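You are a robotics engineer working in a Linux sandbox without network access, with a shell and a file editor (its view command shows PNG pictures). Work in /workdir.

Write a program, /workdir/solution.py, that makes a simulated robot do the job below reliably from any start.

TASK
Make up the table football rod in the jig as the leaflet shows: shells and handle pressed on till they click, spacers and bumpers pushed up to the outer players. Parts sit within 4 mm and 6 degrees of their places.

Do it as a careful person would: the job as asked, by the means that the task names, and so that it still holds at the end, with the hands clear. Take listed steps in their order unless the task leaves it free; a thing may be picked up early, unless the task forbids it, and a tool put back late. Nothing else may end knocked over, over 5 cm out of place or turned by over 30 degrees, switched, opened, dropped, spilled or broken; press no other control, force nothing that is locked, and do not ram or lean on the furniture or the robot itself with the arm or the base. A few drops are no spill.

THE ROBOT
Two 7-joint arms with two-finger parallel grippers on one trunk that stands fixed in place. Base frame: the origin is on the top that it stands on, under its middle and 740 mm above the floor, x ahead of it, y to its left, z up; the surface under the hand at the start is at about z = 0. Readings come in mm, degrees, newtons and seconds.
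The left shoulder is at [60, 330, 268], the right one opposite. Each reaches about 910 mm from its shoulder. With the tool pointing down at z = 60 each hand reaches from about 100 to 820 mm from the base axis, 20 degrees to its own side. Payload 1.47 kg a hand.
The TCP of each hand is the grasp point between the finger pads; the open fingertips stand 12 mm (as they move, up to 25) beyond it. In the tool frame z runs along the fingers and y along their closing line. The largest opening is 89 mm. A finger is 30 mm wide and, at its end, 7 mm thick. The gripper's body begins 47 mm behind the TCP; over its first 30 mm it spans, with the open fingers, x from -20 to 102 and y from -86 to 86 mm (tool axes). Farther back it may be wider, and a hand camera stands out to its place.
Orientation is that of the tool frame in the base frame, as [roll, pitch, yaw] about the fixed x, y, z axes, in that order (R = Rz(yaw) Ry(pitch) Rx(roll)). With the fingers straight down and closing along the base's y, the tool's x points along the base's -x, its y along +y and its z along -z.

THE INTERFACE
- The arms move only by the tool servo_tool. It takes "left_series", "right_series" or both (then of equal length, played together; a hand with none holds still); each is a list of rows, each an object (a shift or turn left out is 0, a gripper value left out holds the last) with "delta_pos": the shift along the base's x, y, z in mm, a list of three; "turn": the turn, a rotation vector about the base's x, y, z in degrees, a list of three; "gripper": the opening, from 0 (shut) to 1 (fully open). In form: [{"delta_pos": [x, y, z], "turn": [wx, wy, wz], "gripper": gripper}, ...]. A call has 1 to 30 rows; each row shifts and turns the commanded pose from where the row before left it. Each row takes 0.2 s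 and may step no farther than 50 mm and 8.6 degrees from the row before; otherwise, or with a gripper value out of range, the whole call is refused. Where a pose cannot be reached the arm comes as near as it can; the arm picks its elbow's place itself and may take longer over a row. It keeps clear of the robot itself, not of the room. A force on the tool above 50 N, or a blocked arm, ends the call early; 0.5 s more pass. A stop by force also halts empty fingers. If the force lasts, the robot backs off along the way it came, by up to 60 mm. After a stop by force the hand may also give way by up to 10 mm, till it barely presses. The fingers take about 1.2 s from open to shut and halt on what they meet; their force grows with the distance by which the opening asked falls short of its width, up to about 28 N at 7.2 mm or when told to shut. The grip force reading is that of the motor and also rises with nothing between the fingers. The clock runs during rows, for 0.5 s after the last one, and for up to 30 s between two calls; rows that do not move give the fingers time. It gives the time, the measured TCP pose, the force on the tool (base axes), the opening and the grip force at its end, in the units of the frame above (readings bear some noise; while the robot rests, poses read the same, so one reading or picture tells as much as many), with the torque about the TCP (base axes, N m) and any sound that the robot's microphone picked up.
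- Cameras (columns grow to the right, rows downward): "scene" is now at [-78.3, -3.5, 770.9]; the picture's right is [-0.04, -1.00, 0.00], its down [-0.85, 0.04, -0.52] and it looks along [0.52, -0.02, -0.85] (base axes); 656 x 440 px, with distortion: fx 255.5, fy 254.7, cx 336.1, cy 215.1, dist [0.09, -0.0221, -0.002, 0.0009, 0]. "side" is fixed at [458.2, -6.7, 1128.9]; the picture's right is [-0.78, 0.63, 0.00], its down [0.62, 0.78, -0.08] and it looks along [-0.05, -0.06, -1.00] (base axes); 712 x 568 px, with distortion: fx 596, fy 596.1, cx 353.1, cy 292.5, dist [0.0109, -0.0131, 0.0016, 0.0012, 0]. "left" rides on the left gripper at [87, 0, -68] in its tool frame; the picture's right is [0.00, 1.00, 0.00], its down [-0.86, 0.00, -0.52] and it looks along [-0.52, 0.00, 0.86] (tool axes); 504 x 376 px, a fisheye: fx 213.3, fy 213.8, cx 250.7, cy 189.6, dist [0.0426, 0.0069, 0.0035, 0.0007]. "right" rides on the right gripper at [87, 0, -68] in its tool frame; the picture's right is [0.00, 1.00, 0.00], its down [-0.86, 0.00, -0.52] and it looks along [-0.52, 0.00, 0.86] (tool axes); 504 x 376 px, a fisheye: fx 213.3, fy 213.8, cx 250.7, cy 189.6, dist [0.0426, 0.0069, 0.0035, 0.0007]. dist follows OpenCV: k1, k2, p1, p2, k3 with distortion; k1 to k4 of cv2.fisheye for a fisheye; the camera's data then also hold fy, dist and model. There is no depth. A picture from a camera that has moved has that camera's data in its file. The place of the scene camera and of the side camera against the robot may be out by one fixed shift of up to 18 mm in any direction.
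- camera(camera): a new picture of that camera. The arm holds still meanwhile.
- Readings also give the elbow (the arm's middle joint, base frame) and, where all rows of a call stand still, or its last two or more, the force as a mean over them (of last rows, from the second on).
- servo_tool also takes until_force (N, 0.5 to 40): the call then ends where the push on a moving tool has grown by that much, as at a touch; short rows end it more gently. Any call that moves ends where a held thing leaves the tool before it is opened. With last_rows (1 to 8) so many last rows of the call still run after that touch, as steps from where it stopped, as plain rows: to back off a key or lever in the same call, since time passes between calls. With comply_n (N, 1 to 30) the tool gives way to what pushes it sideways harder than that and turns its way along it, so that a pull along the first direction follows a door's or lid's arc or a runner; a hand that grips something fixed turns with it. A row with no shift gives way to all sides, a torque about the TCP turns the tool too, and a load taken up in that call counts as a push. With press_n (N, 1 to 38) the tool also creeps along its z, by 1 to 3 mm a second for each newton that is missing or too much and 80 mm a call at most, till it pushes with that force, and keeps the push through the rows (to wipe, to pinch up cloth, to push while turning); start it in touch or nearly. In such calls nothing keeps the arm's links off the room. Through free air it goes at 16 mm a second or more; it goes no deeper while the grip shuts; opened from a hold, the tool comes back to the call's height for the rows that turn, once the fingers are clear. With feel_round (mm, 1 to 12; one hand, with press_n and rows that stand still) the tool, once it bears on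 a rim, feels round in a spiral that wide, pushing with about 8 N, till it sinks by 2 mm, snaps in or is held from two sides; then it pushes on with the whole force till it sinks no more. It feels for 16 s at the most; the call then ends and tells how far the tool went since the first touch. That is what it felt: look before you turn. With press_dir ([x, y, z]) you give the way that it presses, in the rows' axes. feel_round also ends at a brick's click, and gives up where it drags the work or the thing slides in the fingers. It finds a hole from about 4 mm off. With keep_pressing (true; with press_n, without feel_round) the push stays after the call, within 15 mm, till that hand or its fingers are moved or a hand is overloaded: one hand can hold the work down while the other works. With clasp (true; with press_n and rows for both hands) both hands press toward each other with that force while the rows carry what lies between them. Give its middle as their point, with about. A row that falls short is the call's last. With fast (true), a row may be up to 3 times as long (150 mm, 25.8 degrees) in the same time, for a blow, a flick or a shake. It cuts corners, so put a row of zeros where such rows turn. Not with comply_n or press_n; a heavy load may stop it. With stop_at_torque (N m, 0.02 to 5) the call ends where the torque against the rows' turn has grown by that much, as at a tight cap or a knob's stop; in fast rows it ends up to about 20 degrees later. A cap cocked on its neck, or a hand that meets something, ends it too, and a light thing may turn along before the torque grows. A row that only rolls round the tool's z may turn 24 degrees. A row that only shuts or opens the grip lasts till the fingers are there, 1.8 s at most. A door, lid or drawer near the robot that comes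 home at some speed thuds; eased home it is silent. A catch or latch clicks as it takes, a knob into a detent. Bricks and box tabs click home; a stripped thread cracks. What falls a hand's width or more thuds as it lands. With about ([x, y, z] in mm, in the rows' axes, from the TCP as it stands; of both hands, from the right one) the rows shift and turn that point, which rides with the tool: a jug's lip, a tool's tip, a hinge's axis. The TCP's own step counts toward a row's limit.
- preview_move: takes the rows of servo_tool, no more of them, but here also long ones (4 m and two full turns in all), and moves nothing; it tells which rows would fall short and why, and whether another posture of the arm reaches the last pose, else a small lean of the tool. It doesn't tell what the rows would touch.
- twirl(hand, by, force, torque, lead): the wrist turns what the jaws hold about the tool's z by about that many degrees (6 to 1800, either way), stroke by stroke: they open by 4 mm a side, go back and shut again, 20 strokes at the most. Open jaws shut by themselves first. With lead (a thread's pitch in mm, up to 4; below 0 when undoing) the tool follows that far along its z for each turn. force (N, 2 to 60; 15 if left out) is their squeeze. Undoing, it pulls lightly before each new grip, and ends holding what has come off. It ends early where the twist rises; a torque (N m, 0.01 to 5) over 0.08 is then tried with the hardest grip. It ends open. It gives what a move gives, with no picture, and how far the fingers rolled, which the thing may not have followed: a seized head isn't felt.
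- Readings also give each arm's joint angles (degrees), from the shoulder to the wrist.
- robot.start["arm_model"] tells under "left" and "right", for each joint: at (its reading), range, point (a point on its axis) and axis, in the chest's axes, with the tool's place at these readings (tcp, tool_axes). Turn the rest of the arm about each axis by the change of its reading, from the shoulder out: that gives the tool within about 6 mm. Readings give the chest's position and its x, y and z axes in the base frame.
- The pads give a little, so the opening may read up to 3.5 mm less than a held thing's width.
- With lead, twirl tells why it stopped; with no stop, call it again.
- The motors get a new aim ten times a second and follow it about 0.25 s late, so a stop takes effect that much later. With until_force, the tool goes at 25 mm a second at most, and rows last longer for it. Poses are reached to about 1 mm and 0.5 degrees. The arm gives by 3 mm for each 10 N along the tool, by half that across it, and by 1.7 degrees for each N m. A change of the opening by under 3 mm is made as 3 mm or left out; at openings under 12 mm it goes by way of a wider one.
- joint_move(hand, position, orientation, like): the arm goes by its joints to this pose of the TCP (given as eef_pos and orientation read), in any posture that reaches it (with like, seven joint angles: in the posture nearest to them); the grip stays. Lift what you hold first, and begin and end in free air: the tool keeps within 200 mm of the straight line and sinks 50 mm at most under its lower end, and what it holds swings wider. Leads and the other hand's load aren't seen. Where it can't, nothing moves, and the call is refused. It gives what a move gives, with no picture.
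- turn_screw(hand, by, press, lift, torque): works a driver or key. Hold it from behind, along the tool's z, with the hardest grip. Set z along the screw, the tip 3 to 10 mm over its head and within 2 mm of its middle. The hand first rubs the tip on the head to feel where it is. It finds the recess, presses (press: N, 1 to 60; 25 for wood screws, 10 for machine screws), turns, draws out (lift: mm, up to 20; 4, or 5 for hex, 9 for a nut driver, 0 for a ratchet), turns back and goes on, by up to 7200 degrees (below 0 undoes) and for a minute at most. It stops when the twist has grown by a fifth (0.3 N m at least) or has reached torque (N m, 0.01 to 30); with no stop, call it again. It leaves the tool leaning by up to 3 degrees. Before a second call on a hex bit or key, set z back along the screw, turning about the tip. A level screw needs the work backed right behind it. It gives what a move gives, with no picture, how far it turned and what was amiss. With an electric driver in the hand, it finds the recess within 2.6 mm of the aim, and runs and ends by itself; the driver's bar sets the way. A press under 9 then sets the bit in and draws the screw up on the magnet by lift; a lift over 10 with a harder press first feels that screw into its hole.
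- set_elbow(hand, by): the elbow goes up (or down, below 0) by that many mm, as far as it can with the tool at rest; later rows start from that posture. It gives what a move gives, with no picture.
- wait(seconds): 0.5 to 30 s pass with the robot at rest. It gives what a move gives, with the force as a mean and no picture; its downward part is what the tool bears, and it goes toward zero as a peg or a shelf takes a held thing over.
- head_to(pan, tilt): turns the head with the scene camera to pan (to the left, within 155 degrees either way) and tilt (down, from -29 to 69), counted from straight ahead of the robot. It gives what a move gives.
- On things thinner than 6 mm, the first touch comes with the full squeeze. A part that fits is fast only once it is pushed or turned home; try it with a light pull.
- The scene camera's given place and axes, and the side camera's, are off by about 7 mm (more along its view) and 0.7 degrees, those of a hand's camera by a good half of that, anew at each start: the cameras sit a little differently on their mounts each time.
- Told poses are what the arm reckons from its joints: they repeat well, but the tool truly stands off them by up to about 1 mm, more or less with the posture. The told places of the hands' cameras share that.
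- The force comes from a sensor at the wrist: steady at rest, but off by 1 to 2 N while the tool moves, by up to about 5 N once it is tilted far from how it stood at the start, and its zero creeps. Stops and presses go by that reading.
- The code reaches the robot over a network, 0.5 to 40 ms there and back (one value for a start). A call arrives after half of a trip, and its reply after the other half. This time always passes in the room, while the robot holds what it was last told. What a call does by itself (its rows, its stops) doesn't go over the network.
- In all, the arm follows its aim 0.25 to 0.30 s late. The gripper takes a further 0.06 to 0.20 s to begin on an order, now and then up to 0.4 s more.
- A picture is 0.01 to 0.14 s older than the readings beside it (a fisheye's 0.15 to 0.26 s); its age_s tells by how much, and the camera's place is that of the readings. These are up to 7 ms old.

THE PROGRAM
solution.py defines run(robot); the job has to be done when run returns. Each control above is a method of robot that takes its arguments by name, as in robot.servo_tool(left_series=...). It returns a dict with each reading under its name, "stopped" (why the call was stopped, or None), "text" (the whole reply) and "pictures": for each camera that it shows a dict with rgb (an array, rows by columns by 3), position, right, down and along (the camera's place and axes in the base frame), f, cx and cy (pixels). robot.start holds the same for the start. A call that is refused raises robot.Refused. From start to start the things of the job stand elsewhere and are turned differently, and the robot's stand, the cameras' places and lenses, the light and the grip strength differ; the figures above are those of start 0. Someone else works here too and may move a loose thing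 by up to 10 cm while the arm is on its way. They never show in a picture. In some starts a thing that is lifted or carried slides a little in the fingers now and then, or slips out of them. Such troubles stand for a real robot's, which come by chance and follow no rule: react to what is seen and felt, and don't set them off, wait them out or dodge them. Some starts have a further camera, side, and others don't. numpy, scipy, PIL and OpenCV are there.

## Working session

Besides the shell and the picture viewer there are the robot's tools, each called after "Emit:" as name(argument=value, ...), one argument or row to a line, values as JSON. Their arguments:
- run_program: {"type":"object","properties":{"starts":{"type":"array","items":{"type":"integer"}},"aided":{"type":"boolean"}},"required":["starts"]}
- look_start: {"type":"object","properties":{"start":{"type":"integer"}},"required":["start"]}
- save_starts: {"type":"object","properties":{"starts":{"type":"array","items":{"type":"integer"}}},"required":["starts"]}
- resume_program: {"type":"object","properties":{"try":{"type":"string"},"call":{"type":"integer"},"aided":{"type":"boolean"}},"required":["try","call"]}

Start 0 reads:
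clock: 0.0
left_eef_pos: [452.1, 100.0, 267.6]
left_orientation: [180.0, 0.0, 180.0]
left_force: [0.0, 0.0, 0.0]
left_torque: [0.0, 0.0, 0.0]
left_opening: 88.7
left_finger_force: 0.0
left_joint angles: [27.4, -4.2, 3.0, 115.1, 0.2, 69.1, -149.8]
left_elbow: [86.1, 312.9, 564.2]
right_eef_pos: [381.9, -261.1, 316.3]
right_orientation: [-180.0, 0.1, 180.0]
right_force: [0.0, 0.0, 0.0]
right_torque: [0.0, 0.0, 0.0]
right_opening: 88.7
right_finger_force: 0.1
right_joint angles: [72.9, -44.6, -41.9, 128.1, -28.0, 88.3, -138.9]
right_elbow: [41.0, -509.9, 503.9]
chest position: [-0.1, -0.0, 268.1]
chest axes: [[1.0, -0.0002, 0.0], [0.0002, 1.0, 0.0], [0.0, 0.0, 1.0]]
head pan, tilt: [-2.5, 58.6]
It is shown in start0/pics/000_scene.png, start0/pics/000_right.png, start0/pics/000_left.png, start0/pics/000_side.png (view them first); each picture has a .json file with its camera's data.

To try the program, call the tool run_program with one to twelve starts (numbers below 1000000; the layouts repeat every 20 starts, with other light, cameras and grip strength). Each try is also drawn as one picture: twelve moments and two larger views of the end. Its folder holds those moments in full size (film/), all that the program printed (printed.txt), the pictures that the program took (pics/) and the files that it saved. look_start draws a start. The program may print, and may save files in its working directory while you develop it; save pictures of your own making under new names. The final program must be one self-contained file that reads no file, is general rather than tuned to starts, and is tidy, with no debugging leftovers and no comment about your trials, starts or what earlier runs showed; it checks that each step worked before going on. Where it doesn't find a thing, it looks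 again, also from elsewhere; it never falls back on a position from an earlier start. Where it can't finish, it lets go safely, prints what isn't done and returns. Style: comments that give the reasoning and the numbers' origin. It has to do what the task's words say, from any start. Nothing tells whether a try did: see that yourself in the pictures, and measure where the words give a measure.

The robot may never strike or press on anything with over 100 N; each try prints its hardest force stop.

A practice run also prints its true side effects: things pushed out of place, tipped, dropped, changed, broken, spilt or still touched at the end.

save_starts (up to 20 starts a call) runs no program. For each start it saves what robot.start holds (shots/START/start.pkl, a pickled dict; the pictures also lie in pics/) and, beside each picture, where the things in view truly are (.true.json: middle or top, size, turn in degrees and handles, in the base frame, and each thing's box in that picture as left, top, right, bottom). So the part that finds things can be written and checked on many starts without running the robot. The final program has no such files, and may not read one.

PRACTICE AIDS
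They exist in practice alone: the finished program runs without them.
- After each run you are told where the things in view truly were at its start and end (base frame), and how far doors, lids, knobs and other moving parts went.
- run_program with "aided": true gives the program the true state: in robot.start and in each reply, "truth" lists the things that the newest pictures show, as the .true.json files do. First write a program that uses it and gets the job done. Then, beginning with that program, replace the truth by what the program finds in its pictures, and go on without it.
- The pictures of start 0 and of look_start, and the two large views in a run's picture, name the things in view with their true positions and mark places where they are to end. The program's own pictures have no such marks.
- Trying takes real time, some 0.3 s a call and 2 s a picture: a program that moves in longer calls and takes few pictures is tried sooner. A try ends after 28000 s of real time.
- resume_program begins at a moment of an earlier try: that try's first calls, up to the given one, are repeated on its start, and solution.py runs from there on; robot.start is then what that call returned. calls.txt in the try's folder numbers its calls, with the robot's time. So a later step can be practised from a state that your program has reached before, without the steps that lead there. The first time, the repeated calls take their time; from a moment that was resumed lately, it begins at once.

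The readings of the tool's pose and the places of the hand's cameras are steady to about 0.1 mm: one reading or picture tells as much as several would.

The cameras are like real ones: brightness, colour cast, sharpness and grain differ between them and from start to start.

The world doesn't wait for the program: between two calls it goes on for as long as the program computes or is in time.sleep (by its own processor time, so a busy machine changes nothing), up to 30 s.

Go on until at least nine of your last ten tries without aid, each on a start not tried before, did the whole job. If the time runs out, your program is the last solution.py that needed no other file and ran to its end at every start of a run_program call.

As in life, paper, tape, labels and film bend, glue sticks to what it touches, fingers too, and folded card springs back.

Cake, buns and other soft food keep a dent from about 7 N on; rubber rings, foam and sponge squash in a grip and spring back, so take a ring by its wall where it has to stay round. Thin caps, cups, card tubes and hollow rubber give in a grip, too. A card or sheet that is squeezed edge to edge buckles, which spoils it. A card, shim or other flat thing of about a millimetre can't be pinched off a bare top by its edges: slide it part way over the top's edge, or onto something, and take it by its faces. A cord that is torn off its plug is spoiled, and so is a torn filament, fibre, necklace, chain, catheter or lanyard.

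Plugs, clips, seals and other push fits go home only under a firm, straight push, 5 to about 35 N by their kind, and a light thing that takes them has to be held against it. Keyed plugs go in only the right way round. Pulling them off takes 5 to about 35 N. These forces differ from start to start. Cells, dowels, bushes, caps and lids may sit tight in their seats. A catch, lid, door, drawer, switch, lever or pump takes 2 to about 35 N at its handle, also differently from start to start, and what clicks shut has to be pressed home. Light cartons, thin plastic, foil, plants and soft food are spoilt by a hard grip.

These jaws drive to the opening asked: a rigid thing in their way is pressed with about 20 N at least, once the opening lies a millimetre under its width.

```bash
cd /workdir; ls -laR . | head -50; for f in start0/pics/*.json; do echo $f; cat $f; echo; done; nproc; free -g; python3 -c "import cv2, scipy, numpy; print(cv2.__version__, scipy.__version__, numpy.__version__)"
```

```text
.:
total 16
drwxr-xr-x  4 agent agent 4096 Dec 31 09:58 .
drwxr-xr-x 22 root  root  4096 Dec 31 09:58 ..
drwxr-xr-x  2 agent agent 4096 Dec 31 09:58 pics
drwxr-xr-x  3 agent agent 4096 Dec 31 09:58 start0

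./pics:
total 8
drwxr-xr-x 2 agent agent 4096 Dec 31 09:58 .
drwxr-xr-x 4 agent agent 4096 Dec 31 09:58 ..

./start0:
total 12
drwxr-xr-x 3 agent agent 4096 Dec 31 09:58 .
drwxr-xr-x 4 agent agent 4096 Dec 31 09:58 ..
drwxr-xr-x 2 agent agent 4096 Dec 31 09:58 pics

./start0/pics:
total 1568
drwxr-xr-x 2 agent agent   4096 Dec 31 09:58 .
drwxr-xr-x 3 agent agent   4096 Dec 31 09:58 ..
-rw-r--r-- 1 agent agent    267 Jan  1  1970 000_left.json
-rw-r--r-- 1 agent agent 318897 Jan  1  1970 000_left.png
-rw-r--r-- 1 agent agent    268 Jan  1  1970 000_right.json
-rw-r--r-- 1 agent agent 291436 Jan  1  1970 000_right.png
-rw-r--r-- 1 agent agent    268 Jan  1  1970 000_scene.json
-rw-r--r-- 1 agent agent 436132 Jan  1  1970 000_scene.png
-rw-r--r-- 1 agent agent    273 Jan  1  1970 000_side.json
-rw-r--r-- 1 agent agent 525907 Jan  1  1970 000_side.png
start0/pics/000_left.json
{"position": [365.9, 99.7, 335.3], "right": [-0.0001, 1.0, 0.0013], "down": [0.8558, -0.0006, 0.5174], "along": [0.5174, 0.0011, -0.8558], "f": 213.3, "cx": 250.7, "cy": 189.6, "fy": 213.8, "dist": [0.0426, 0.0069, 0.0035, 0.0007], "model": "fisheye", "age_s": 0.176}
start0/pics/000_right.json
{"position": [294.9, -260.7, 384.4], "right": [-0.0011, 1.0, 0.0003], "down": [0.8548, 0.0008, 0.5189], "along": [0.5189, 0.0009, -0.8548], "f": 213.3, "cx": 250.7, "cy": 189.6, "fy": 213.8, "dist": [0.0426, 0.0069, 0.0035, 0.0007], "model": "fisheye", "age_s": 0.252}
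start0/pics/000_scene.json
{"position": [-78.3, -3.5, 770.9], "right": [-0.0436, -0.999, 0.0], "down": [-0.8531, 0.0373, -0.5205], "along": [0.52, -0.0227, -0.8539], "f": 255.5, "cx": 336.1, "cy": 215.1, "fy": 254.7, "dist": [0.09, -0.0221, -0.002, 0.0009, 0], "model": "radial", "age_s": 0.045}
start0/pics/000_side.json
{"position": [458.2, -6.7, 1128.9], "right": [-0.7803, 0.6254, 0.0], "down": [0.6234, 0.7778, -0.0804], "along": [-0.0503, -0.0627, -0.9968], "f": 596.0, "cx": 353.1, "cy": 292.5, "fy": 596.1, "dist": [0.0109, -0.0131, 0.0016, 0.0012, 0], "model": "radial", "age_s": 0.042}
2
               total        used        free      shared  buff/cache   available
Mem:               3           0           3           0           0           3
Swap:              0           0           0
4.12.0 1.16.1 2.3.5
```

View /workdir/start0/pics/000_scene.png

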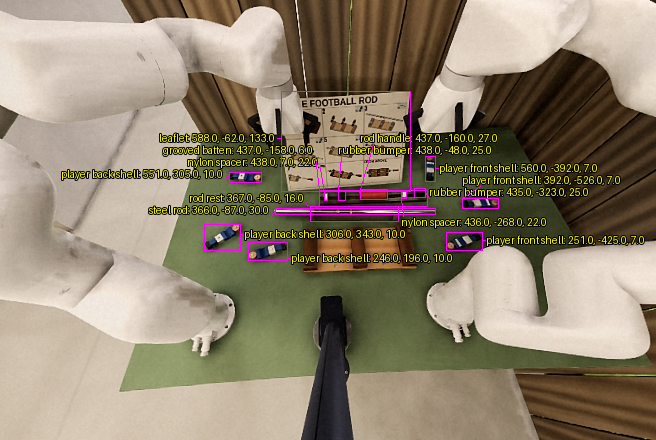

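View /workdir/start0/pics/000_right.png

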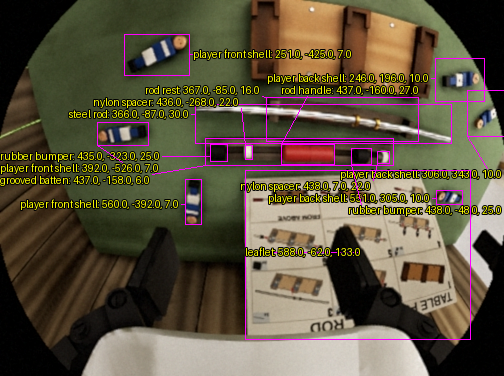

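View /workdir/start0/pics/000_left.png

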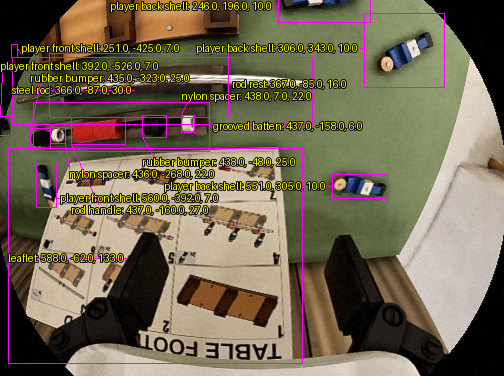

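View /workdir/start0/pics/000_side.png

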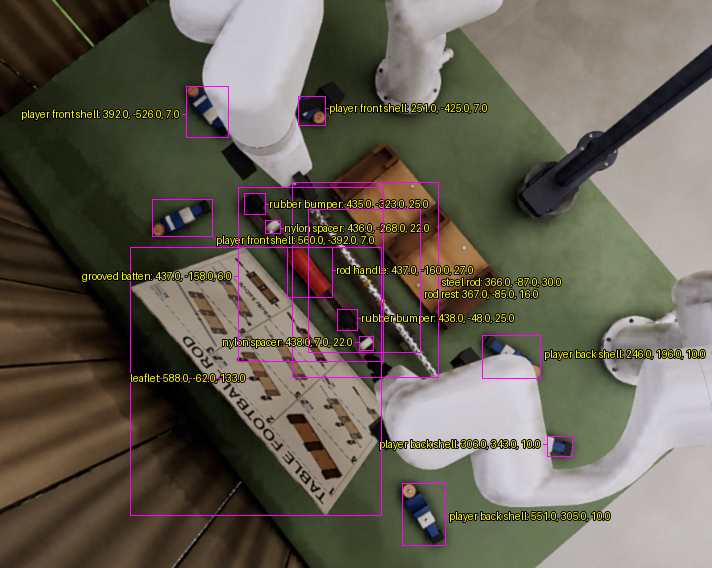

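Emit:
save_starts(
  starts=[0,1,2,3,4,5,6,7,8,9,10,11,12,13,14,15,16,17,18,19],
)

```text
shots/0: start.pkl, pics/000_scene.true.json, pics/000_right.true.json, pics/000_left.true.json, pics/000_side.true.json
shots/1: start.pkl, pics/000_scene.true.json, pics/000_right.true.json, pics/000_left.true.json, pics/000_side.true.json
shots/2: start.pkl, pics/000_scene.true.json, pics/000_right.true.json, pics/000_left.true.json, pics/000_side.true.json
shots/3: start.pkl, pics/000_scene.true.json, pics/000_right.true.json, pics/000_left.true.json, pics/000_side.true.json
shots/4: start.pkl, pics/000_scene.true.json, pics/000_right.true.json, pics/000_left.true.json, pics/000_side.true.json
shots/5: start.pkl, pics/000_scene.true.json, pics/000_right.true.json, pics/000_left.true.json, pics/000_side.true.json
shots/6: start.pkl, pics/000_scene.true.json, pics/000_right.true.json, pics/000_left.true.json, pics/000_side.true.json
shots/7: start.pkl, pics/000_scene.true.json, pics/000_right.true.json, pics/000_left.true.json, pics/000_side.true.json
shots/8: start.pkl, pics/000_scene.true.json, pics/000_right.true.json, pics/000_left.true.json, pics/000_side.true.json
shots/9: start.pkl, pics/000_scene.true.json, pics/000_right.true.json, pics/000_left.true.json, pics/000_side.true.json
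shots/10: start.pkl, pics/000_scene.true.json, pics/000_right.true.json, pics/000_left.true.json, pics/000_side.true.json
shots/11: start.pkl, pics/000_scene.true.json, pics/000_right.true.json, pics/000_left.true.json, pics/000_side.true.json
shots/12: start.pkl, pics/000_scene.true.json, pics/000_right.true.json, pics/000_left.true.json, pics/000_side.true.json
shots/13: start.pkl, pics/000_scene.true.json, pics/000_right.true.json, pics/000_left.true.json, pics/000_side.true.json
shots/14: start.pkl, pics/000_scene.true.json, pics/000_right.true.json, pics/000_left.true.json, pics/000_side.true.json
shots/15: start.pkl, pics/000_scene.true.json, pics/000_right.true.json, pics/000_left.true.json, pics/000_side.true.json
shots/16: start.pkl, pics/000_scene.true.json, pics/000_right.true.json, pics/000_left.true.json, pics/000_side.true.json
shots/17: start.pkl, pics/000_scene.true.json, pics/000_right.true.json, pics/000_left.true.json, pics/000_side.true.json
shots/18: start.pkl, pics/000_scene.true.json, pics/000_right.true.json, pics/000_left.true.json, pics/000_side.true.json
shots/19: start.pkl, pics/000_scene.true.json, pics/000_right.true.json, pics/000_left.true.json, pics/000_side.true.json
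```

```bash
cd /workdir; ls shots/0/pics; cat shots/0/pics/000_scene.true.json; echo; python3 -c "
import pickle
d=pickle.load(open('shots/0/start.pkl','rb'))
for k,v in d.items():
    if k!='pictures': print(k,':',v)
    else:
        for c,p in v.items(): print(c,{a:(b if a!='rgb' else b.shape) for a,b in p.items()})
"
```

```text
000_left.json
000_left.png
000_left.true.json
000_right.json
000_right.png
000_right.true.json
000_scene.json
000_scene.png
000_scene.true.json
000_side.json
000_side.png
000_side.true.json
{"time_s": 0.0, "things": [{"name": "player back shell", "centre": [306.0, 343.0, 10.0], "size": [32.0, 114.0, 19.0], "yaw": -144.0, "tilt": 0, "foot_top_z": [0.0, 19.0], "box": [204, 224, 240, 250]}, {"name": "player back shell", "centre": [551.0, 305.0, 10.0], "size": [32.0, 114.0, 19.0], "yaw": 172.0, "tilt": 0, "foot_top_z": [0.0, 19.0], "box": [229, 172, 261, 182]}, {"name": "player back shell", "centre": [246.0, 196.0, 10.0], "size": [32.0, 114.0, 19.0], "yaw": 16.0, "tilt": 0, "foot_top_z": [0.0, 19.0], "box": [248, 242, 287, 260]}, {"name": "steel rod", "centre": [366.0, -87.0, 30.0], "size": [22.0, 22.0, 535.0], "yaw": -3.0, "tilt": 90, "foot_top_z": [18.0, 42.0], "box": [275, 208, 435, 214]}, {"name": "nylon spacer", "centre": [438.0, 7.0, 22.0], "size": [25.0, 25.0, 12.0], "yaw": 90.0, "tilt": 90, "foot_top_z": [10.0, 35.0], "box": [324, 193, 327, 200]}, {"name": "rubber bumper", "centre": [438.0, -48.0, 25.0], "size": [30.0, 30.0, 26.0], "yaw": 90.0, "tilt": 90, "foot_top_z": [10.0, 40.0], "box": [338, 191, 345, 200]}, {"name": "nylon spacer", "centre": [436.0, -268.0, 22.0], "size": [25.0, 25.0, 12.0], "yaw": 90.0, "tilt": 90, "foot_top_z": [10.0, 35.0], "box": [401, 190, 406, 198]}, {"name": "rubber bumper", "centre": [435.0, -323.0, 25.0],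 "size": [30.0, 30.0, 26.0], "yaw": 90.0, "tilt": 90, "foot_top_z": [10.0, 40.0], "box": [414, 188, 425, 197]}, {"name": "player front shell", "centre": [251.0, -425.0, 7.0], "size": [32.0, 114.0, 14.0], "yaw": 17.0, "tilt": 0, "foot_top_z": [0.0, 14.0], "box": [446, 232, 482, 250]}, {"name": "player front shell", "centre": [560.0, -392.0, 7.0], "size": [32.0, 114.0, 14.0], "yaw": -102.0, "tilt": 0, "foot_top_z": [0.0, 14.0], "box": [425, 156, 435, 181]}, {"name": "player front shell", "centre": [392.0, -526.0, 7.0], "size": [32.0, 114.0, 14.0], "yaw": -180.0, "tilt": 0, "foot_top_z": [0.0, 14.0], "box": [462, 198, 498, 208]}, {"name": "rod handle", "centre": [437.0, -160.0, 27.0], "size": [34.0, 34.0, 95.0], "yaw": -90.0, "tilt": 89, "foot_top_z": [9.0, 45.0], "box": [360, 189, 387, 199]}, {"name": "leaflet", "centre": [588.0, -62.0, 133.0], "size": [420.0, 193.0, 265.0], "yaw": -87.0, "tilt": 0, "foot_top_z": [0.0, 265.0], "box": [281, 91, 410, 191]}, {"name": "rod rest", "centre": [367.0, -85.0, 16.0], "size": [300.0, 40.0, 31.0], "yaw": -93.0, "tilt": 0, "foot_top_z": [0.0, 31.0], "box": [310, 206, 398, 221]}, {"name": "grooved batten", "centre": [437.0, -158.0, 6.0], "size": [380.0, 44.0, 12.0], "yaw": -90.0, "tilt": 0, "foot_top_z": [0.0, 12.0], "box": [319, 190, 427, 206]}]}
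stopped : None
text : clock: 0.0
left_eef_pos: [452.1, 100.0, 267.6]
left_orientation: [180.0, 0.0, 180.0]
left_force: [0.0, 0.0, 0.0]
left_torque: [0.0, 0.0, 0.0]
left_opening: 88.7
left_finger_force: 0.0
left_joint angles: [27.4, -4.2, 3.0, 115.1, 0.2, 69.1, -149.8]
left_elbow: [86.1, 312.9, 564.2]
right_eef_pos: [381.9, -261.1, 316.3]
right_orientation: [-180.0, 0.1, 180.0]
right_force: [0.0, 0.0, 0.0]
right_torque: [0.0, 0.0, 0.0]
right_opening: 88.7
right_finger_force: 0.1
right_joint angles: [72.9, -44.6, -41.9, 128.1, -28.0, 88.3, -138.9]
right_elbow: [41.0, -509.9, 503.9]
chest position: [-0.1, -0.0, 268.1]
chest axes: [[1.0, -0.0002, 0.0], [0.0002, 1.0, 0.0], [0.0, 0.0, 1.0]]
head pan, tilt: [-2.5, 58.6]
clock : 0.0
left_eef_pos : [452.1, 100.0, 267.6]
left_orientation : [180.0, 0.0, 180.0]
left_force : [0.0, 0.0, 0.0]
left_torque : [0.0, 0.0, 0.0]
left_opening : 88.7
left_finger_force : 0.0
left_joint angles : [27.4, -4.2, 3.0, 115.1, 0.2, 69.1, -149.8]
left_elbow : [86.1, 312.9, 564.2]
right_eef_pos : [381.9, -261.1, 316.3]
right_orientation : [-180.0, 0.1, 180.0]
right_force : [0.0, 0.0, 0.0]
right_torque : [0.0, 0.0, 0.0]
right_opening : 88.7
right_finger_force : 0.1
right_joint angles : [72.9, -44.6, -41.9, 128.1, -28.0, 88.3, -138.9]
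right_elbow : [41.0, -509.9, 503.9]
chest position : [-0.1, -0.0, 268.1]
chest axes : [[1.0, -0.0002, 0.0], [0.0002, 1.0, 0.0], [0.0, 0.0, 1.0]]
head pan, tilt : [-2.5, 58.6]
scene {'position': array([-78.3,  -3.5, 770.9]), 'right': array([-0.0436, -0.999 ,  0.    ]), 'down': array([-0.8531,  0.0373, -0.5205]), 'along': array([ 0.52  , -0.0227, -0.8539]), 'f': 255.5, 'cx': 336.1, 'cy': 215.1, 'fy': 254.7, 'dist': array([ 0.09  , -0.0221, -0.002 ,  0.0009,  0.    ]), 'model': 'radial', 'age_s': 0.045, 'rgb': (440, 656, 3)}
right {'position': array([ 294.9, -260.7,  384.4]), 'right': array([-1.1e-03,  1.0e+00,  3.0e-04]), 'down': array([8.548e-01, 8.000e-04, 5.189e-01]), 'along': array([ 0.5189,  0.0009, -0.8548]), 'f': 213.3, 'cx': 250.7, 'cy': 189.6, 'fy': 213.8, 'dist': array([0.0426, 0.0069, 0.0035, 0.0007]), 'model': 'fisheye', 'age_s': 0.252, 'rgb': (376, 504, 3)}
left {'position': array([365.9,  99.7, 335.3]), 'right': array([-1.0e-04,  1.0e+00,  1.3e-03]), 'down': array([ 8.558e-01, -6.000e-04,  5.174e-01]), 'along': array([ 0.5174,  0.0011, -0.8558]), 'f': 213.3, 'cx': 250.7, 'cy': 189.6, 'fy': 213.8, 'dist': array([0.0426, 0.0069, 0.0035, 0.0007]), 'model': 'fisheye', 'age_s': 0.176, 'rgb': (376, 504, 3)}
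side {'position': array([ 458.2,   -6.7, 1128.9]), 'right': array([-0.7803,  0.6254,  0.    ]), 'down': array([ 0.6234,  0.7778, -0.0804]), 'along': array([-0.0503, -0.0627, -0.9968]), 'f': 596.0, 'cx': 353.1, 'cy': 292.5, 'fy': 596.1, 'dist': array([ 0.0109, -0.0131,  0.0016,  0.0012,  0.    ]), 'model': 'radial', 'age_s': 0.042, 'rgb': (568, 712, 3)}
arm_model : {'left': {'at': [27.35, -4.21, 2.97, 115.09, 0.2, 69.11, -149.79], 'range': [[-175.0, 175.0], [-116.0, 118.0], [-175.0, 175.0], [-3.0, 181.0], [-175.0, 175.0], [-95.0, 178.0], [-175.0, 175.0]], 'point': [[60.0, 330.0, 0.0], [60.0, 330.0, 0.0], [40.9, 339.9, 292.2], [86.1, 313.4, 296.1], [386.3, 138.1, 246.4], [386.3, 138.1, 246.4], [451.9, 99.9, 149.4]], 'axis': [[0.0, 0.0, -1.0], [0.4595, 0.8882, 0.0], [0.0653, -0.0338, -0.9973], [0.5048, 0.8633, 0.0038], [-0.8072, 0.4704, 0.3565], [0.5037, 0.8639, 0.0006], [-0.0003, -0.0005, 1.0]], 'slides': [False, False, False, False, False, False, False], 'tcp': [452.0, 100.0, -0.4], 'tool_axes': [[-1.0, 0.0005, -0.0003], [0.0005, 1.0, 0.0005], [0.0003, 0.0005, -1.0]]}, 'right': {'at': [72.87, -44.58, -41.87, 128.08, -28.04, 88.31, -138.87], 'range': [[-175.0, 175.0], [-116.0, 118.0], [-175.0, 175.0], [-3.0, 181.0], [-175.0, 175.0], [-95.0, 178.0], [-175.0, 175.0]], 'point': [[60.0, -330.0, 0.0], [60.0, -330.0, 0.0], [-0.6, -526.5, 208.7], [41.1, -510.2, 236.2], [324.2, -311.0, 295.1], [324.2, -311.0, 295.1], [381.6, -261.0, 198.2]], 'axis': [[0.0, 0.0, 1.0], [-0.9556, 0.2946, 0.0], [-0.2068, -0.6707, 0.7123], [-0.5716, 0.6737, 0.4684], [0.7526, 0.6579, -0.0279], [-0.6582, 0.7528, -0.0017], [0.0023, -0.0002, -1.0]], 'slides': [False, False, False, False, False, False, False], 'tcp': [382.0, -261.0, 48.4], 'tool_axes': [[-1.0, -0.0005, -0.0023], [-0.0005, 1.0, -0.0002], [0.0023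, -0.0002, -1.0]]}}
```

```bash
cd /workdir; cat > lst.py <<'E'
import json,glob,pickle
for s in range(20):
    T={}
    for f in sorted(glob.glob(f'shots/{s}/pics/*.true.json')):
        for t in json.load(open(f))['things']:
            T[(t['name'],tuple(t['centre']))]=t
    d=pickle.load(open(f'shots/{s}/start.pkl','rb'))
    print('==',s,d['left_eef_pos'],d['right_eef_pos'],d['chest position'],d['head pan, tilt'],list(d['pictures']),[ (p['f'],p['rgb'].shape[:2]) for p in d['pictures'].values()])
    for k,t in sorted(T.items()):
        print('  ',t['name'],t['centre'],t['size'],t['yaw'],t['tilt'],t['foot_top_z'],{a:b for a,b in t.items() if a not in('name','centre','size','yaw','tilt','foot_top_z','box')} or '')
E
python3 lst.py | head -120
```

```text
== 0 [452.1, 100.0, 267.6] [381.9, -261.1, 316.3] [-0.1, -0.0, 268.1] [-2.5, 58.6] ['scene', 'right', 'left', 'side'] [(255.5, (440, 656)), (213.3, (376, 504)), (213.3, (376, 504)), (596.0, (568, 712))]
   grooved batten [437.0, -158.0, 6.0] [380.0, 44.0, 12.0] -90.0 0 [0.0, 12.0] 
   leaflet [588.0, -62.0, 133.0] [420.0, 193.0, 265.0] -87.0 0 [0.0, 265.0] 
   nylon spacer [436.0, -268.0, 22.0] [25.0, 25.0, 12.0] 90.0 90 [10.0, 35.0] 
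   nylon spacer [438.0, 7.0, 22.0] [25.0, 25.0, 12.0] 90.0 90 [10.0, 35.0] 
   player back shell [246.0, 196.0, 10.0] [32.0, 114.0, 19.0] 16.0 0 [0.0, 19.0] 
   player back shell [306.0, 343.0, 10.0] [32.0, 114.0, 19.0] -144.0 0 [0.0, 19.0] 
   player back shell [551.0, 305.0, 10.0] [32.0, 114.0, 19.0] 172.0 0 [0.0, 19.0] 
   player front shell [251.0, -425.0, 7.0] [32.0, 114.0, 14.0] 17.0 0 [0.0, 14.0] 
   player front shell [392.0, -526.0, 7.0] [32.0, 114.0, 14.0] -180.0 0 [0.0, 14.0] 
   player front shell [560.0, -392.0, 7.0] [32.0, 114.0, 14.0] -102.0 0 [0.0, 14.0] 
   rod handle [437.0, -160.0, 27.0] [34.0, 34.0, 95.0] -90.0 89 [9.0, 45.0] 
   rod rest [367.0, -85.0, 16.0] [300.0, 40.0, 31.0] -93.0 0 [0.0, 31.0] 
   rubber bumper [435.0, -323.0, 25.0] [30.0, 30.0, 26.0] 90.0 90 [10.0, 40.0] 
   rubber bumper [438.0, -48.0, 25.0] [30.0, 30.0, 26.0] 90.0 90 [10.0, 40.0] 
   steel rod [366.0, -87.0, 30.0] [22.0, 22.0, 535.0] -3.0 90 [18.0, 42.0] Traceback (most recent call last):
  File "/workdir/lst.py", line 8, in <module>
    print('==',s,d['left_eef_pos'],d['right_eef_pos'],d['chest position'],d['head pan, tilt'],list(d['pictures']),[ (p['f'],p['rgb'].shape[:2]) for p in d['pictures'].values()])
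                                                                          ~^^^^^^^^^^^^^^^^^^
KeyError: 'head pan, tilt'
```

```bash
cd /workdir; mkdir -p tmp; python3 -c "
import cv2,numpy as np
for k in range(2):
    ims=[cv2.imread(f'shots/{s}/pics/000_scene.png') for s in range(k*6,k*6+6)]
    ims=[cv2.resize(i,(656,440)) for i in ims]
    cv2.imwrite(f'tmp/m{k}.png',np.vstack([np.hstack(ims[i:i+2]) for i in (0,2,4)]))
"
```

```text
(no output)
```

View /workdir/tmp/m0.png

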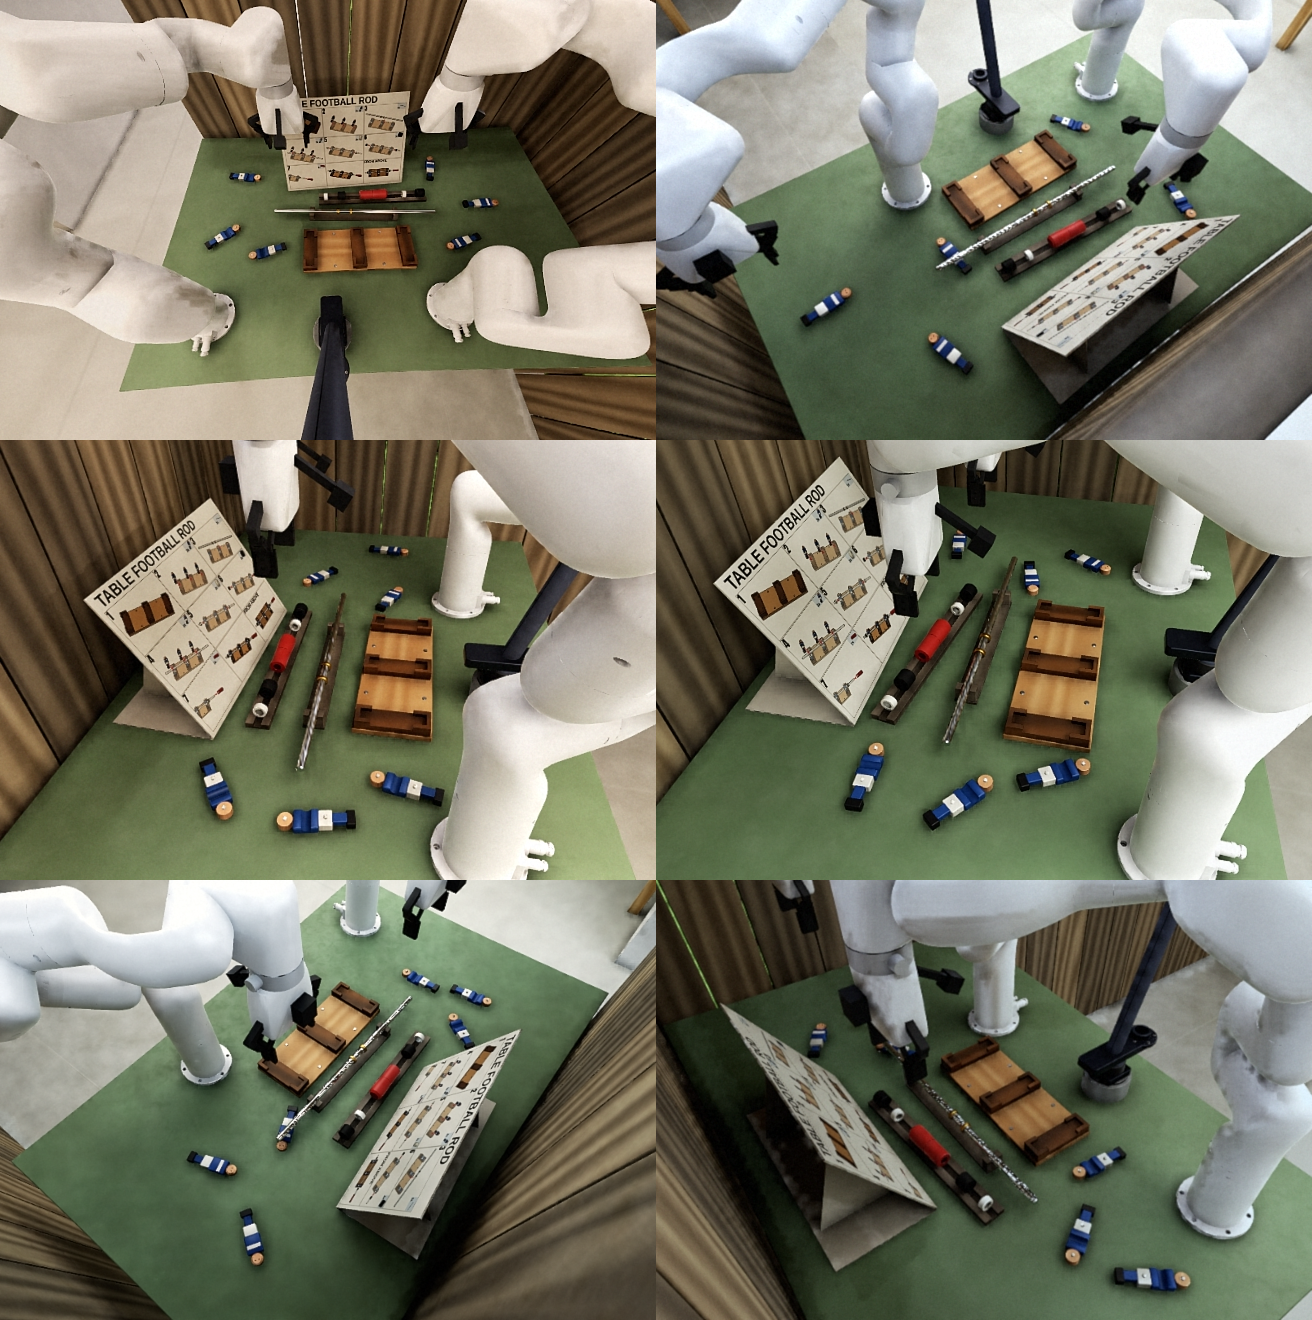

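```bash
cd /workdir; cat > lst.py <<'E'
import json,glob,pickle
ab={'grooved batten':'bat','leaflet':'leaf','nylon spacer':'sp','player back shell':'B','player front shell':'F','rod handle':'H','rod rest':'rest','rubber bumper':'bu','steel rod':'rod'}
sizes=set()
for s in range(20):
    T={}
    for f in sorted(glob.glob(f'shots/{s}/pics/*.true.json')):
        for t in json.load(open(f))['things']:
            T[(t['name'],tuple(t['centre']))]=t
    d=pickle.load(open(f'shots/{s}/start.pkl','rb'))
    print('==',s,d['left_eef_pos'],d['right_eef_pos'],d['chest position'],d.get('head pan, tilt'),list(d['pictures']),[ (p['f']) for p in d['pictures'].values()], d['arm_model']['left']['point'][0],d['arm_model']['right']['point'][0])
    print('  ',' '.join(f"{ab.get(t['name'],t['name'])}({t['centre'][0]:.0f},{t['centre'][1]:.0f},{t['yaw']:.0f})" for k,t in sorted(T.items())))
    for k,t in T.items(): sizes.add((t['name'],tuple(t['size']),tuple(t['foot_top_z'])))
for x in sorted(sizes): print(x)
E
python3 lst.py
```

```text
== 0 [452.1, 100.0, 267.6] [381.9, -261.1, 316.3] [-0.1, -0.0, 268.1] [-2.5, 58.6] ['scene', 'right', 'left', 'side'] [255.5, 213.3, 213.3, 596.0] [60.0, 330.0, 0.0] [60.0, -330.0, 0.0]
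   bat(437,-158,-90) leaf(588,-62,-87) sp(436,-268,90) sp(438,7,90) B(246,196,16) B(306,343,-144) B(551,305,172) F(251,-425,17) F(392,-526,-180) F(560,-392,-102) H(437,-160,-90) rest(367,-85,-93) bu(435,-323,90) bu(438,-48,90) rod(366,-87,-3)
== 1 [495.5, 10.3, 258.5] [248.4, -683.5, 292.2] [0.1, 0.1, 268.1] None ['scene', 'right', 'left', 'side'] [435.9, 213.3, 213.3, 642.4] [60.0, 330.0, 0.0] [60.0, -330.0, 0.0]
   bat(409,-84,-94) leaf(587,-130,-88) sp(401,-193,86) sp(422,81,86) B(132,165,-58) B(415,314,52) B(492,222,-104) F(237,-629,4) F(292,-335,97) F(479,-464,106) H(409,-86,-94) rest(320,-121,-92) bu(397,-248,86) bu(418,26,86) rod(319,-124,-2)
== 2 [372.5, 121.0, 336.3] [471.1, -285.2, 251.2] [-0.2, -0.0, 268.0] None ['scene', 'right', 'left', 'side'] [471.4, 213.3, 213.3, 637.9] [60.0, 330.0, 0.0] [60.0, -330.0, 0.0]
   bat(427,-42,-90) leaf(577,-30,-94) sp(427,-152,90) sp(428,123,90) B(160,237,-100) B(287,316,-79) B(452,284,36) F(225,-324,157) F(249,-593,84) F(419,-409,-38) H(427,-44,-90) rest(331,-17,-89) bu(427,-207,90) bu(427,68,90) rod(331,-19,1)
== 3 [438.4, 148.6, 257.9] [423.2, -186.4, 247.0] [-0.1, -0.2, 268.0] None ['scene', 'right', 'left', 'side'] [554.7, 213.3, 213.3, 778.1] [60.0, 330.0, 0.0] [60.0, -330.0, 0.0]
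   bat(480,0,-100) leaf(650,-1,-89) sp(461,-108,80) sp(507,163,80) B(219,237,119) B(346,311,141) B(495,298,-178) F(221,-355,61) F(337,-269,14) F(528,-372,-171) H(479,-2,-100) rest(385,-31,-91) bu(452,-162,80) bu(498,109,80) rod(385,-33,-1)
== 4 [385.9, 66.7, 350.8] [350.9, -301.6, 332.9] [0.2, -0.1, 268.0] None ['scene', 'right', 'left', 'side'] [424.2, 213.3, 213.3, 776.6] [60.0, 330.0, 0.0] [60.0, -330.0, 0.0]
   bat(455,-107,-88) leaf(619,-200,-84) sp(448,58,92) sp(459,-217,92) B(338,237,91) B(480,273,-84) B(520,152,57) F(266,-511,-71) F(340,-343,-154) F(444,-572,-123) H(455,-109,-88) rest(356,-115,-91) bu(451,3,92) bu(461,-272,92) rod(355,-118,-1)
== 5 [463.0, -2.9, 333.9] [426.7, -437.3, 341.2] [-0.0, 0.0, 268.0] None ['scene', 'right', 'left', 'side'] [530.6, 213.3, 213.3, 634.8] [60.0, 330.0, 0.0] [60.0, -330.0, 0.0]
   bat(405,-62,-85) leaf(558,-157,-89) sp(391,102,95) sp(415,-172,95) B(161,148,-96) B(251,360,51) B(290,237,-59) F(223,-525,61) F(311,-362,-144) F(446,-503,146) H(406,-64,-85) rest(328,-109,-89) bu(396,47,95) bu(420,-227,95) rod(327,-111,1)
== 6 [384.1, 75.8, 299.5] [485.0, -337.3, 253.1] [0.1, 0.1, 267.9] None ['scene', 'right', 'left', 'side'] [536.4, 213.3, 213.3, 627.6] [60.0, 330.0, 0.0] [60.0, -330.0, 0.0]
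   bat(480,-49,-84) leaf(647,-25,-92) sp(462,115,96) sp(491,-158,96) B(188,269,59) B(481,239,-99) B(498,339,147) F(290,-309,106) F(307,-415,-151) F(488,-326,-109) H(480,-51,-84) rest(353,-16,-92) bu(468,60,96) bu(497,-213,96) rod(352,-18,-2)
== 7 [462.1, 24.6, 288.7] [400.0, -500.4, 292.4] [0.0, 0.0, 268.0] None ['scene', 'right', 'left', 'side'] [498.1, 213.3, 213.3, 530.3] [60.0, 330.0, 0.0] [60.0, -330.0, 0.0]
   bat(419,-159,-90) leaf(610,-233,-95) sp(418,-269,90) sp(420,6,90) B(194,330,64) B(315,190,-89) B(450,331,-87) F(292,-462,-116) F(343,-643,-142) F(419,-443,-134) H(419,-161,-90) rest(357,-167,-90) bu(418,-324,90) bu(419,-49,90) rod(357,-169,0)
== 8 [462.1, 20.7, 247.2] [447.4, -355.1, 274.5] [-0.0, 0.1, 267.8] None ['scene', 'right', 'left', 'side'] [571.8, 213.3, 213.3, 663.0] [60.0, 330.0, 0.0] [60.0, -330.0, 0.0]
   bat(433,-148,-89) leaf(573,-132,-90) sp(430,17,91) sp(436,-257,91) B(137,198,76) B(246,196,-3) B(504,167,82) F(238,-519,87) F(425,-559,78) F(437,-424,-84) H(433,-150,-89) rest(312,-120,-90) bu(431,-38,91) bu(437,-312,91) rod(311,-123,0)
== 9 [462.6, 1.2, 271.4] [396.7, -447.1, 356.2] [-0.1, 0.1, 268.1] None ['scene', 'right', 'left', 'side'] [484.6, 213.3, 213.3, 778.1] [60.0, 330.0, 0.0] [60.0, -330.0, 0.0]
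   bat(475,-138,-92) leaf(639,-227,-95) sp(471,-248,88) sp(482,27,88) B(245,143,136) B(410,282,-102) B(427,176,-80) F(275,-535,-117) F(317,-394,111) F(499,-636,60) H(475,-140,-92) rest(373,-170,-90) bu(468,-303,88) bu(480,-28,88) rod(373,-172,0)
== 10 [460.9, -42.2, 225.9] [398.3, -407.9, 321.9] [-0.0, 0.0, 268.0] None ['scene', 'right', 'left', 'side'] [592.9, 213.3, 213.3, 634.4] [60.0, 330.0, 0.0] [60.0, -330.0, 0.0]
   bat(405,-147,-88) leaf(552,-156,-92) sp(399,18,92) sp(408,-257,92) B(202,264,174) B(304,252,-147) B(498,135,75) F(255,-653,-121) F(275,-378,121) F(287,-508,-83) H(405,-149,-88) rest(334,-157,-89) bu(401,-37,92) bu(410,-312,92) rod(333,-160,1)
== 11 [389.9, 33.7, 276.1] [400.2, -315.3, 271.9] [-0.2, -0.1, 268.0] None ['scene', 'right', 'left', 'side'] [579.1, 213.3, 213.3, 612.8] [60.0, 330.0, 0.0] [60.0, -330.0, 0.0]
   bat(437,-112,-94) leaf(634,-234,-96) sp(429,-222,86) sp(448,52,86) B(219,186,-36) B(403,352,0) B(477,184,-97) F(181,-397,133) F(437,-591,-88) F(454,-506,-89) H(437,-114,-94) rest(353,-79,-91) bu(425,-277,86) bu(444,-3,86) rod(352,-82,-1)
== 12 [433.0, 164.1, 257.1] [362.4, -150.0, 320.4] [0.0, 0.1, 268.0] None ['scene', 'right', 'left', 'side'] [458.2, 213.3, 213.3, 560.6] [60.0, 330.0, 0.0] [60.0, -330.0, 0.0]
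   bat(462,-5,-91) leaf(611,-29,-93) sp(459,-115,89) sp(466,160,89) B(185,361,-129) B(461,258,62) B(462,406,145) F(249,-426,100) F(310,-285,-60) F(445,-309,79) H(462,-7,-91) rest(364,-12,-88) bu(458,-170,89) bu(465,105,89) rod(363,-15,2)
== 13 [369.1, 130.6, 353.9] [360.0, -154.0, 351.8] [-0.1, -0.1, 268.2] None ['scene', 'right', 'left', 'side'] [499.2, 213.3, 213.3, 635.7] [60.0, 330.0, 0.0] [60.0, -330.0, 0.0]
   bat(431,-18,-93) leaf(628,10,-98) sp(425,-128,87) sp(439,147,87) B(236,391,-73) B(338,488,-103) B(351,233,79) F(252,-453,94) F(416,-444,-171) F(452,-276,100) H(431,-20,-93) rest(350,-74,-92) bu(423,-182,87) bu(436,92,87) rod(350,-77,-2)
== 14 [382.8, 84.3, 287.4] [350.2, -175.3, 346.5] [0.0, -0.0, 267.9] [4.1, 59.5] ['scene', 'right', 'left', 'side'] [272.9, 213.3, 213.3, 611.8] [60.0, 330.0, 0.0] [60.0, -330.0, 0.0]
   bat(461,-43,-90) leaf(618,-29,-94) sp(460,122,90) sp(462,-153,90) B(183,418,67) B(443,444,79) B(515,296,-86) F(330,-345,97) F(383,-418,-92) F(502,-454,-2) H(461,-45,-90) rest(372,-11,-85) bu(460,67,90) bu(462,-208,90) rod(371,-13,5)
== 15 [462.5, -8.7, 282.9] [462.6, -437.5, 288.7] [0.2, -0.1, 267.9] None ['scene', 'right', 'left', 'side'] [535.0, 213.3, 213.3, 778.1] [60.0, 330.0, 0.0] [60.0, -330.0, 0.0]
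   bat(322,-174,-90) leaf(535,-97,-88) sp(321,-284,90) sp(324,-9,90) B(259,414,15) B(351,143,55) B(361,347,42) F(152,-479,35) F(196,-340,-31) F(476,-490,28) H(322,-176,-90) rest(246,-65,-90) bu(321,-339,90) bu(323,-64,90) rod(245,-68,0)
== 16 [459.6, 53.6, 255.2] [455.7, -450.3, 271.7] [-0.1, -0.0, 267.9] None ['scene', 'right', 'left', 'side'] [474.0, 213.3, 213.3, 778.1] [60.0, 330.0, 0.0] [60.0, -330.0, 0.0]
   bat(353,-123,-86) leaf(529,-124,-92) sp(342,42,94) sp(361,-233,94) B(208,387,157) B(235,242,-96) B(394,198,26) F(274,-396,55) F(390,-592,-151) F(435,-424,55) H(353,-125,-86) rest(273,-107,-87) bu(346,-13,94) bu(364,-288,94) rod(273,-109,3)
== 17 [403.7, 493.2, 297.5] [462.7, 13.6, 296.5] [0.1, 0.0, 268.3] None ['scene', 'right', 'left', 'side'] [467.5, 213.3, 213.3, 675.8] [60.0, 330.0, 0.0] [60.0, -330.0, 0.0]
   bat(457,184,-90) leaf(630,161,-84) sp(456,349,90) sp(458,74,90) B(152,583,112) B(263,477,-164) B(407,533,84) F(224,-236,-140) F(344,-393,65) F(397,-185,12) H(457,182,-90) rest(374,136,-92) bu(457,294,90) bu(458,19,90) rod(374,133,-2)
== 18 [389.7, -41.3, 320.4] [347.6, -538.3, 340.8] [0.1, -0.1, 268.0] None ['scene', 'right', 'left', 'side'] [592.9, 213.3, 213.3, 651.5] [60.0, 330.0, 0.0] [60.0, -330.0, 0.0]
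   bat(432,-191,-87) leaf(614,-141,-98) sp(422,-26,93) sp(439,-301,93) B(336,159,121) B(346,295,-88) B(530,160,-4) F(336,-530,-154) F(465,-662,-48) F(474,-493,140) H(433,-193,-87) rest(362,-207,-89) bu(426,-81,93) bu(442,-356,93) rod(361,-209,1)
== 19 [433.9, 160.9, 279.5] [372.0, -121.3, 319.7] [-0.1, -0.2, 267.8] None ['scene', 'right', 'left', 'side'] [377.3, 213.3, 213.3, 760.6] [60.0, 330.0, 0.0] [60.0, -330.0, 0.0]
   bat(467,-14,-98) leaf(635,-21,-92) sp(451,-123,82) sp(490,149,82) B(396,316,126) B(459,440,-72) B(501,304,5) F(343,-255,-43) F(396,-404,-38) F(541,-320,175) H(466,-16,-98) rest(375,-40,-92) bu(443,-177,82) bu(482,95,82) rod(374,-43,-2)
('grooved batten', (380.0, 44.0, 12.0), (0.0, 12.0))
('leaflet', (420.0, 193.0, 265.0), (0.0, 265.0))
('nylon spacer', (25.0, 25.0, 12.0), (10.0, 35.0))
('player back shell', (32.0, 114.0, 19.0), (0.0, 19.0))
('player front shell', (32.0, 114.0, 14.0), (0.0, 14.0))
('rod handle', (34.0, 34.0, 95.0), (9.0, 45.0))
('rod rest', (300.0, 40.0, 31.0), (0.0, 31.0))
('rubber bumper', (30.0, 30.0, 26.0), (10.0, 40.0))
('steel rod', (22.0, 22.0, 535.0), (18.0, 42.0))
```

```bash
cd /workdir; python3 -c "
import cv2,numpy as np
ims=[cv2.imread(f'shots/{s}/pics/000_side.png') for s in (15,16,17,18)]
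ims=[cv2.resize(i,(712,568)) for i in ims]
cv2.imwrite(f'tmp/m1.png',np.vstack([np.hstack(ims[i:i+2]) for i in (0,2)]))
"
```

```text
(no output)
```

View /workdir/tmp/m1.png

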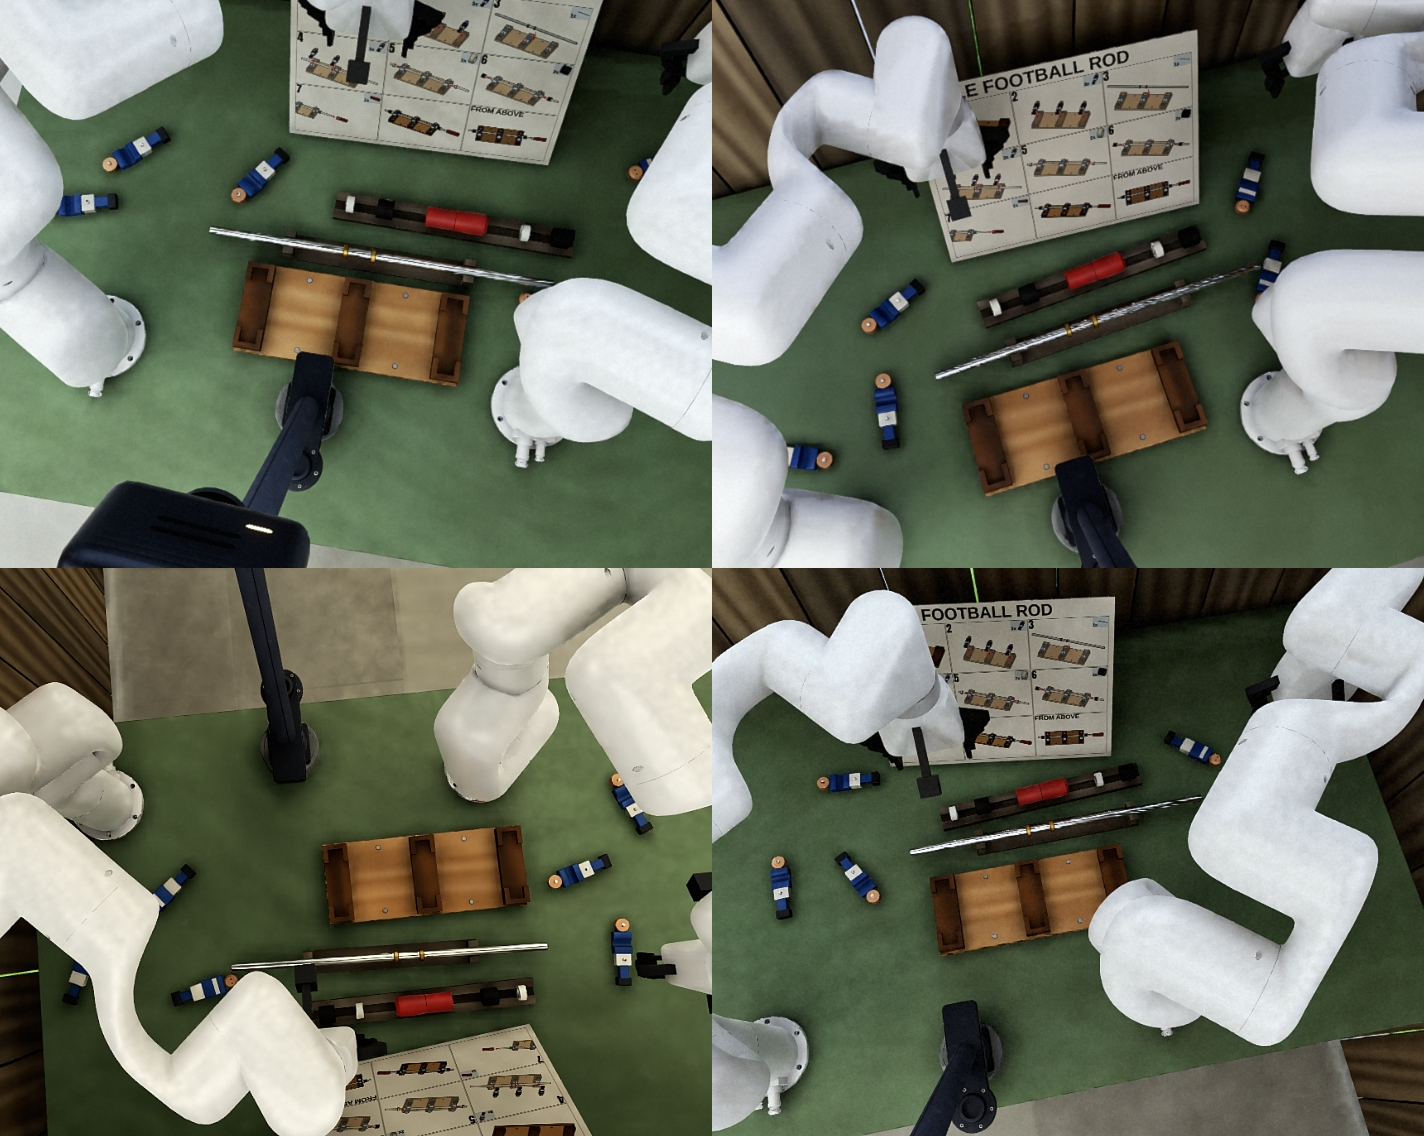

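```bash
cd /workdir; mkdir -p dev; cat > dev/base.py <<'E'
import numpy as np, cv2, time, pickle
from scipy.spatial.transform import Rotation as Rot
def rotm(o): return Rot.from_euler('xyz',o,degrees=True).as_matrix()
def rv(v): return Rot.from_rotvec(v,degrees=True).as_matrix()
DOWN=np.diag([-1.,1,-1])
CAMP=np.array([87.,0,-68]); CAMA=np.array([-0.5174,0,0.8558])
class Bot:
    def __init__(s,robot):
        s.r=robot; s.last=robot.start; s.n=0
    def pos(s,h): return np.array(s.last[h+'_eef_pos'],float)
    def rot(s,h): return rotm(s.last[h+'_orientation'])
    def servo(s,h,rows,**k):
        for i in range(0,len(rows),30):
            s.last=s.r.servo_tool(**{h+'_series':rows[i:i+30]},**k)
            if s.last['stopped']: print('STOP',s.last['stopped']); break
        return s.last
    def rows(s,h,p,R=None,step=40,g=None):
        d=np.array(p,float)-s.pos(h)
        w=np.zeros(3) if R is None else Rot.from_matrix(R@s.rot(h).T).as_rotvec(degrees=True)
        n=int(max(1,np.ceil(np.linalg.norm(d)/step),np.ceil(np.linalg.norm(w)/8)))
        row={'delta_pos':(d/n).tolist(),'turn':(w/n).tolist()}
        if g is not None: row['gripper']=g/89
        return [dict(row) for _ in range(n)]
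    def go(s,h,p,R=None,step=40,g=None,**k):
        s.servo(h,s.rows(h,p,R,step,g),**k)
        e=np.linalg.norm(s.pos(h)-p)
        if e>2: print('off',h,p,s.pos(h))
        return s.last
    def grip(s,h,g,n=1):
        return s.servo(h,[{'gripper':g/89}]+[{} for _ in range(n)])
    def look(s,h,target,R,dist):
        cam=np.array(target)-dist*(R@CAMA)
        s.go(h,cam-R@CAMP,R)
        return s.pic(h)
    def pic(s,h,name=None):
        r=s.r.camera(camera=h)
        pickle.dump(r,open(f'p_{name or "%02d"%s.n}.pkl','wb')); s.n+=1
        return r
E
cat > dev/e1.py <<'E'
def run(robot):
    b=Bot(robot)
    b.go('right',[300,-450,300])
    print(b.last['text']); print(b.last.keys(), b.last['pictures'].keys())
    R=rv([0,-27,0])@DOWN
    n=np.array([0.87,0,-0.5]); up=np.array([0.5,0,0.87]); 
    for v in (215,130,50):
        for y in ((78,-62,-200) if v!=130 else (-200,-62,78)):
            t=np.array([497-(y+62)*0.05,y,0])+up*v
            r=b.look('left',t,R if v>60 else rv([0,-10,0])@DOWN,165)
    print(r['text'],r.keys())
    b.go('left',[400,-100,200],DOWN)
    for t in ([230,-85,20],[230,40,20],[366,-70,30],[437,-160,27],[437,-20,27]):
        b.look('left',t,rv([0,31,0])@DOWN,190)
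    b.look('left',[246,196,10],rv([0,31,0])@DOWN,170)
    b.go('left',[400,200,250],DOWN)
    b.look('right',[392,-526,10],rv([0,31,0])@DOWN,170)
E
cat dev/base.py dev/e1.py > solution.py
```

```text
(no output)
```

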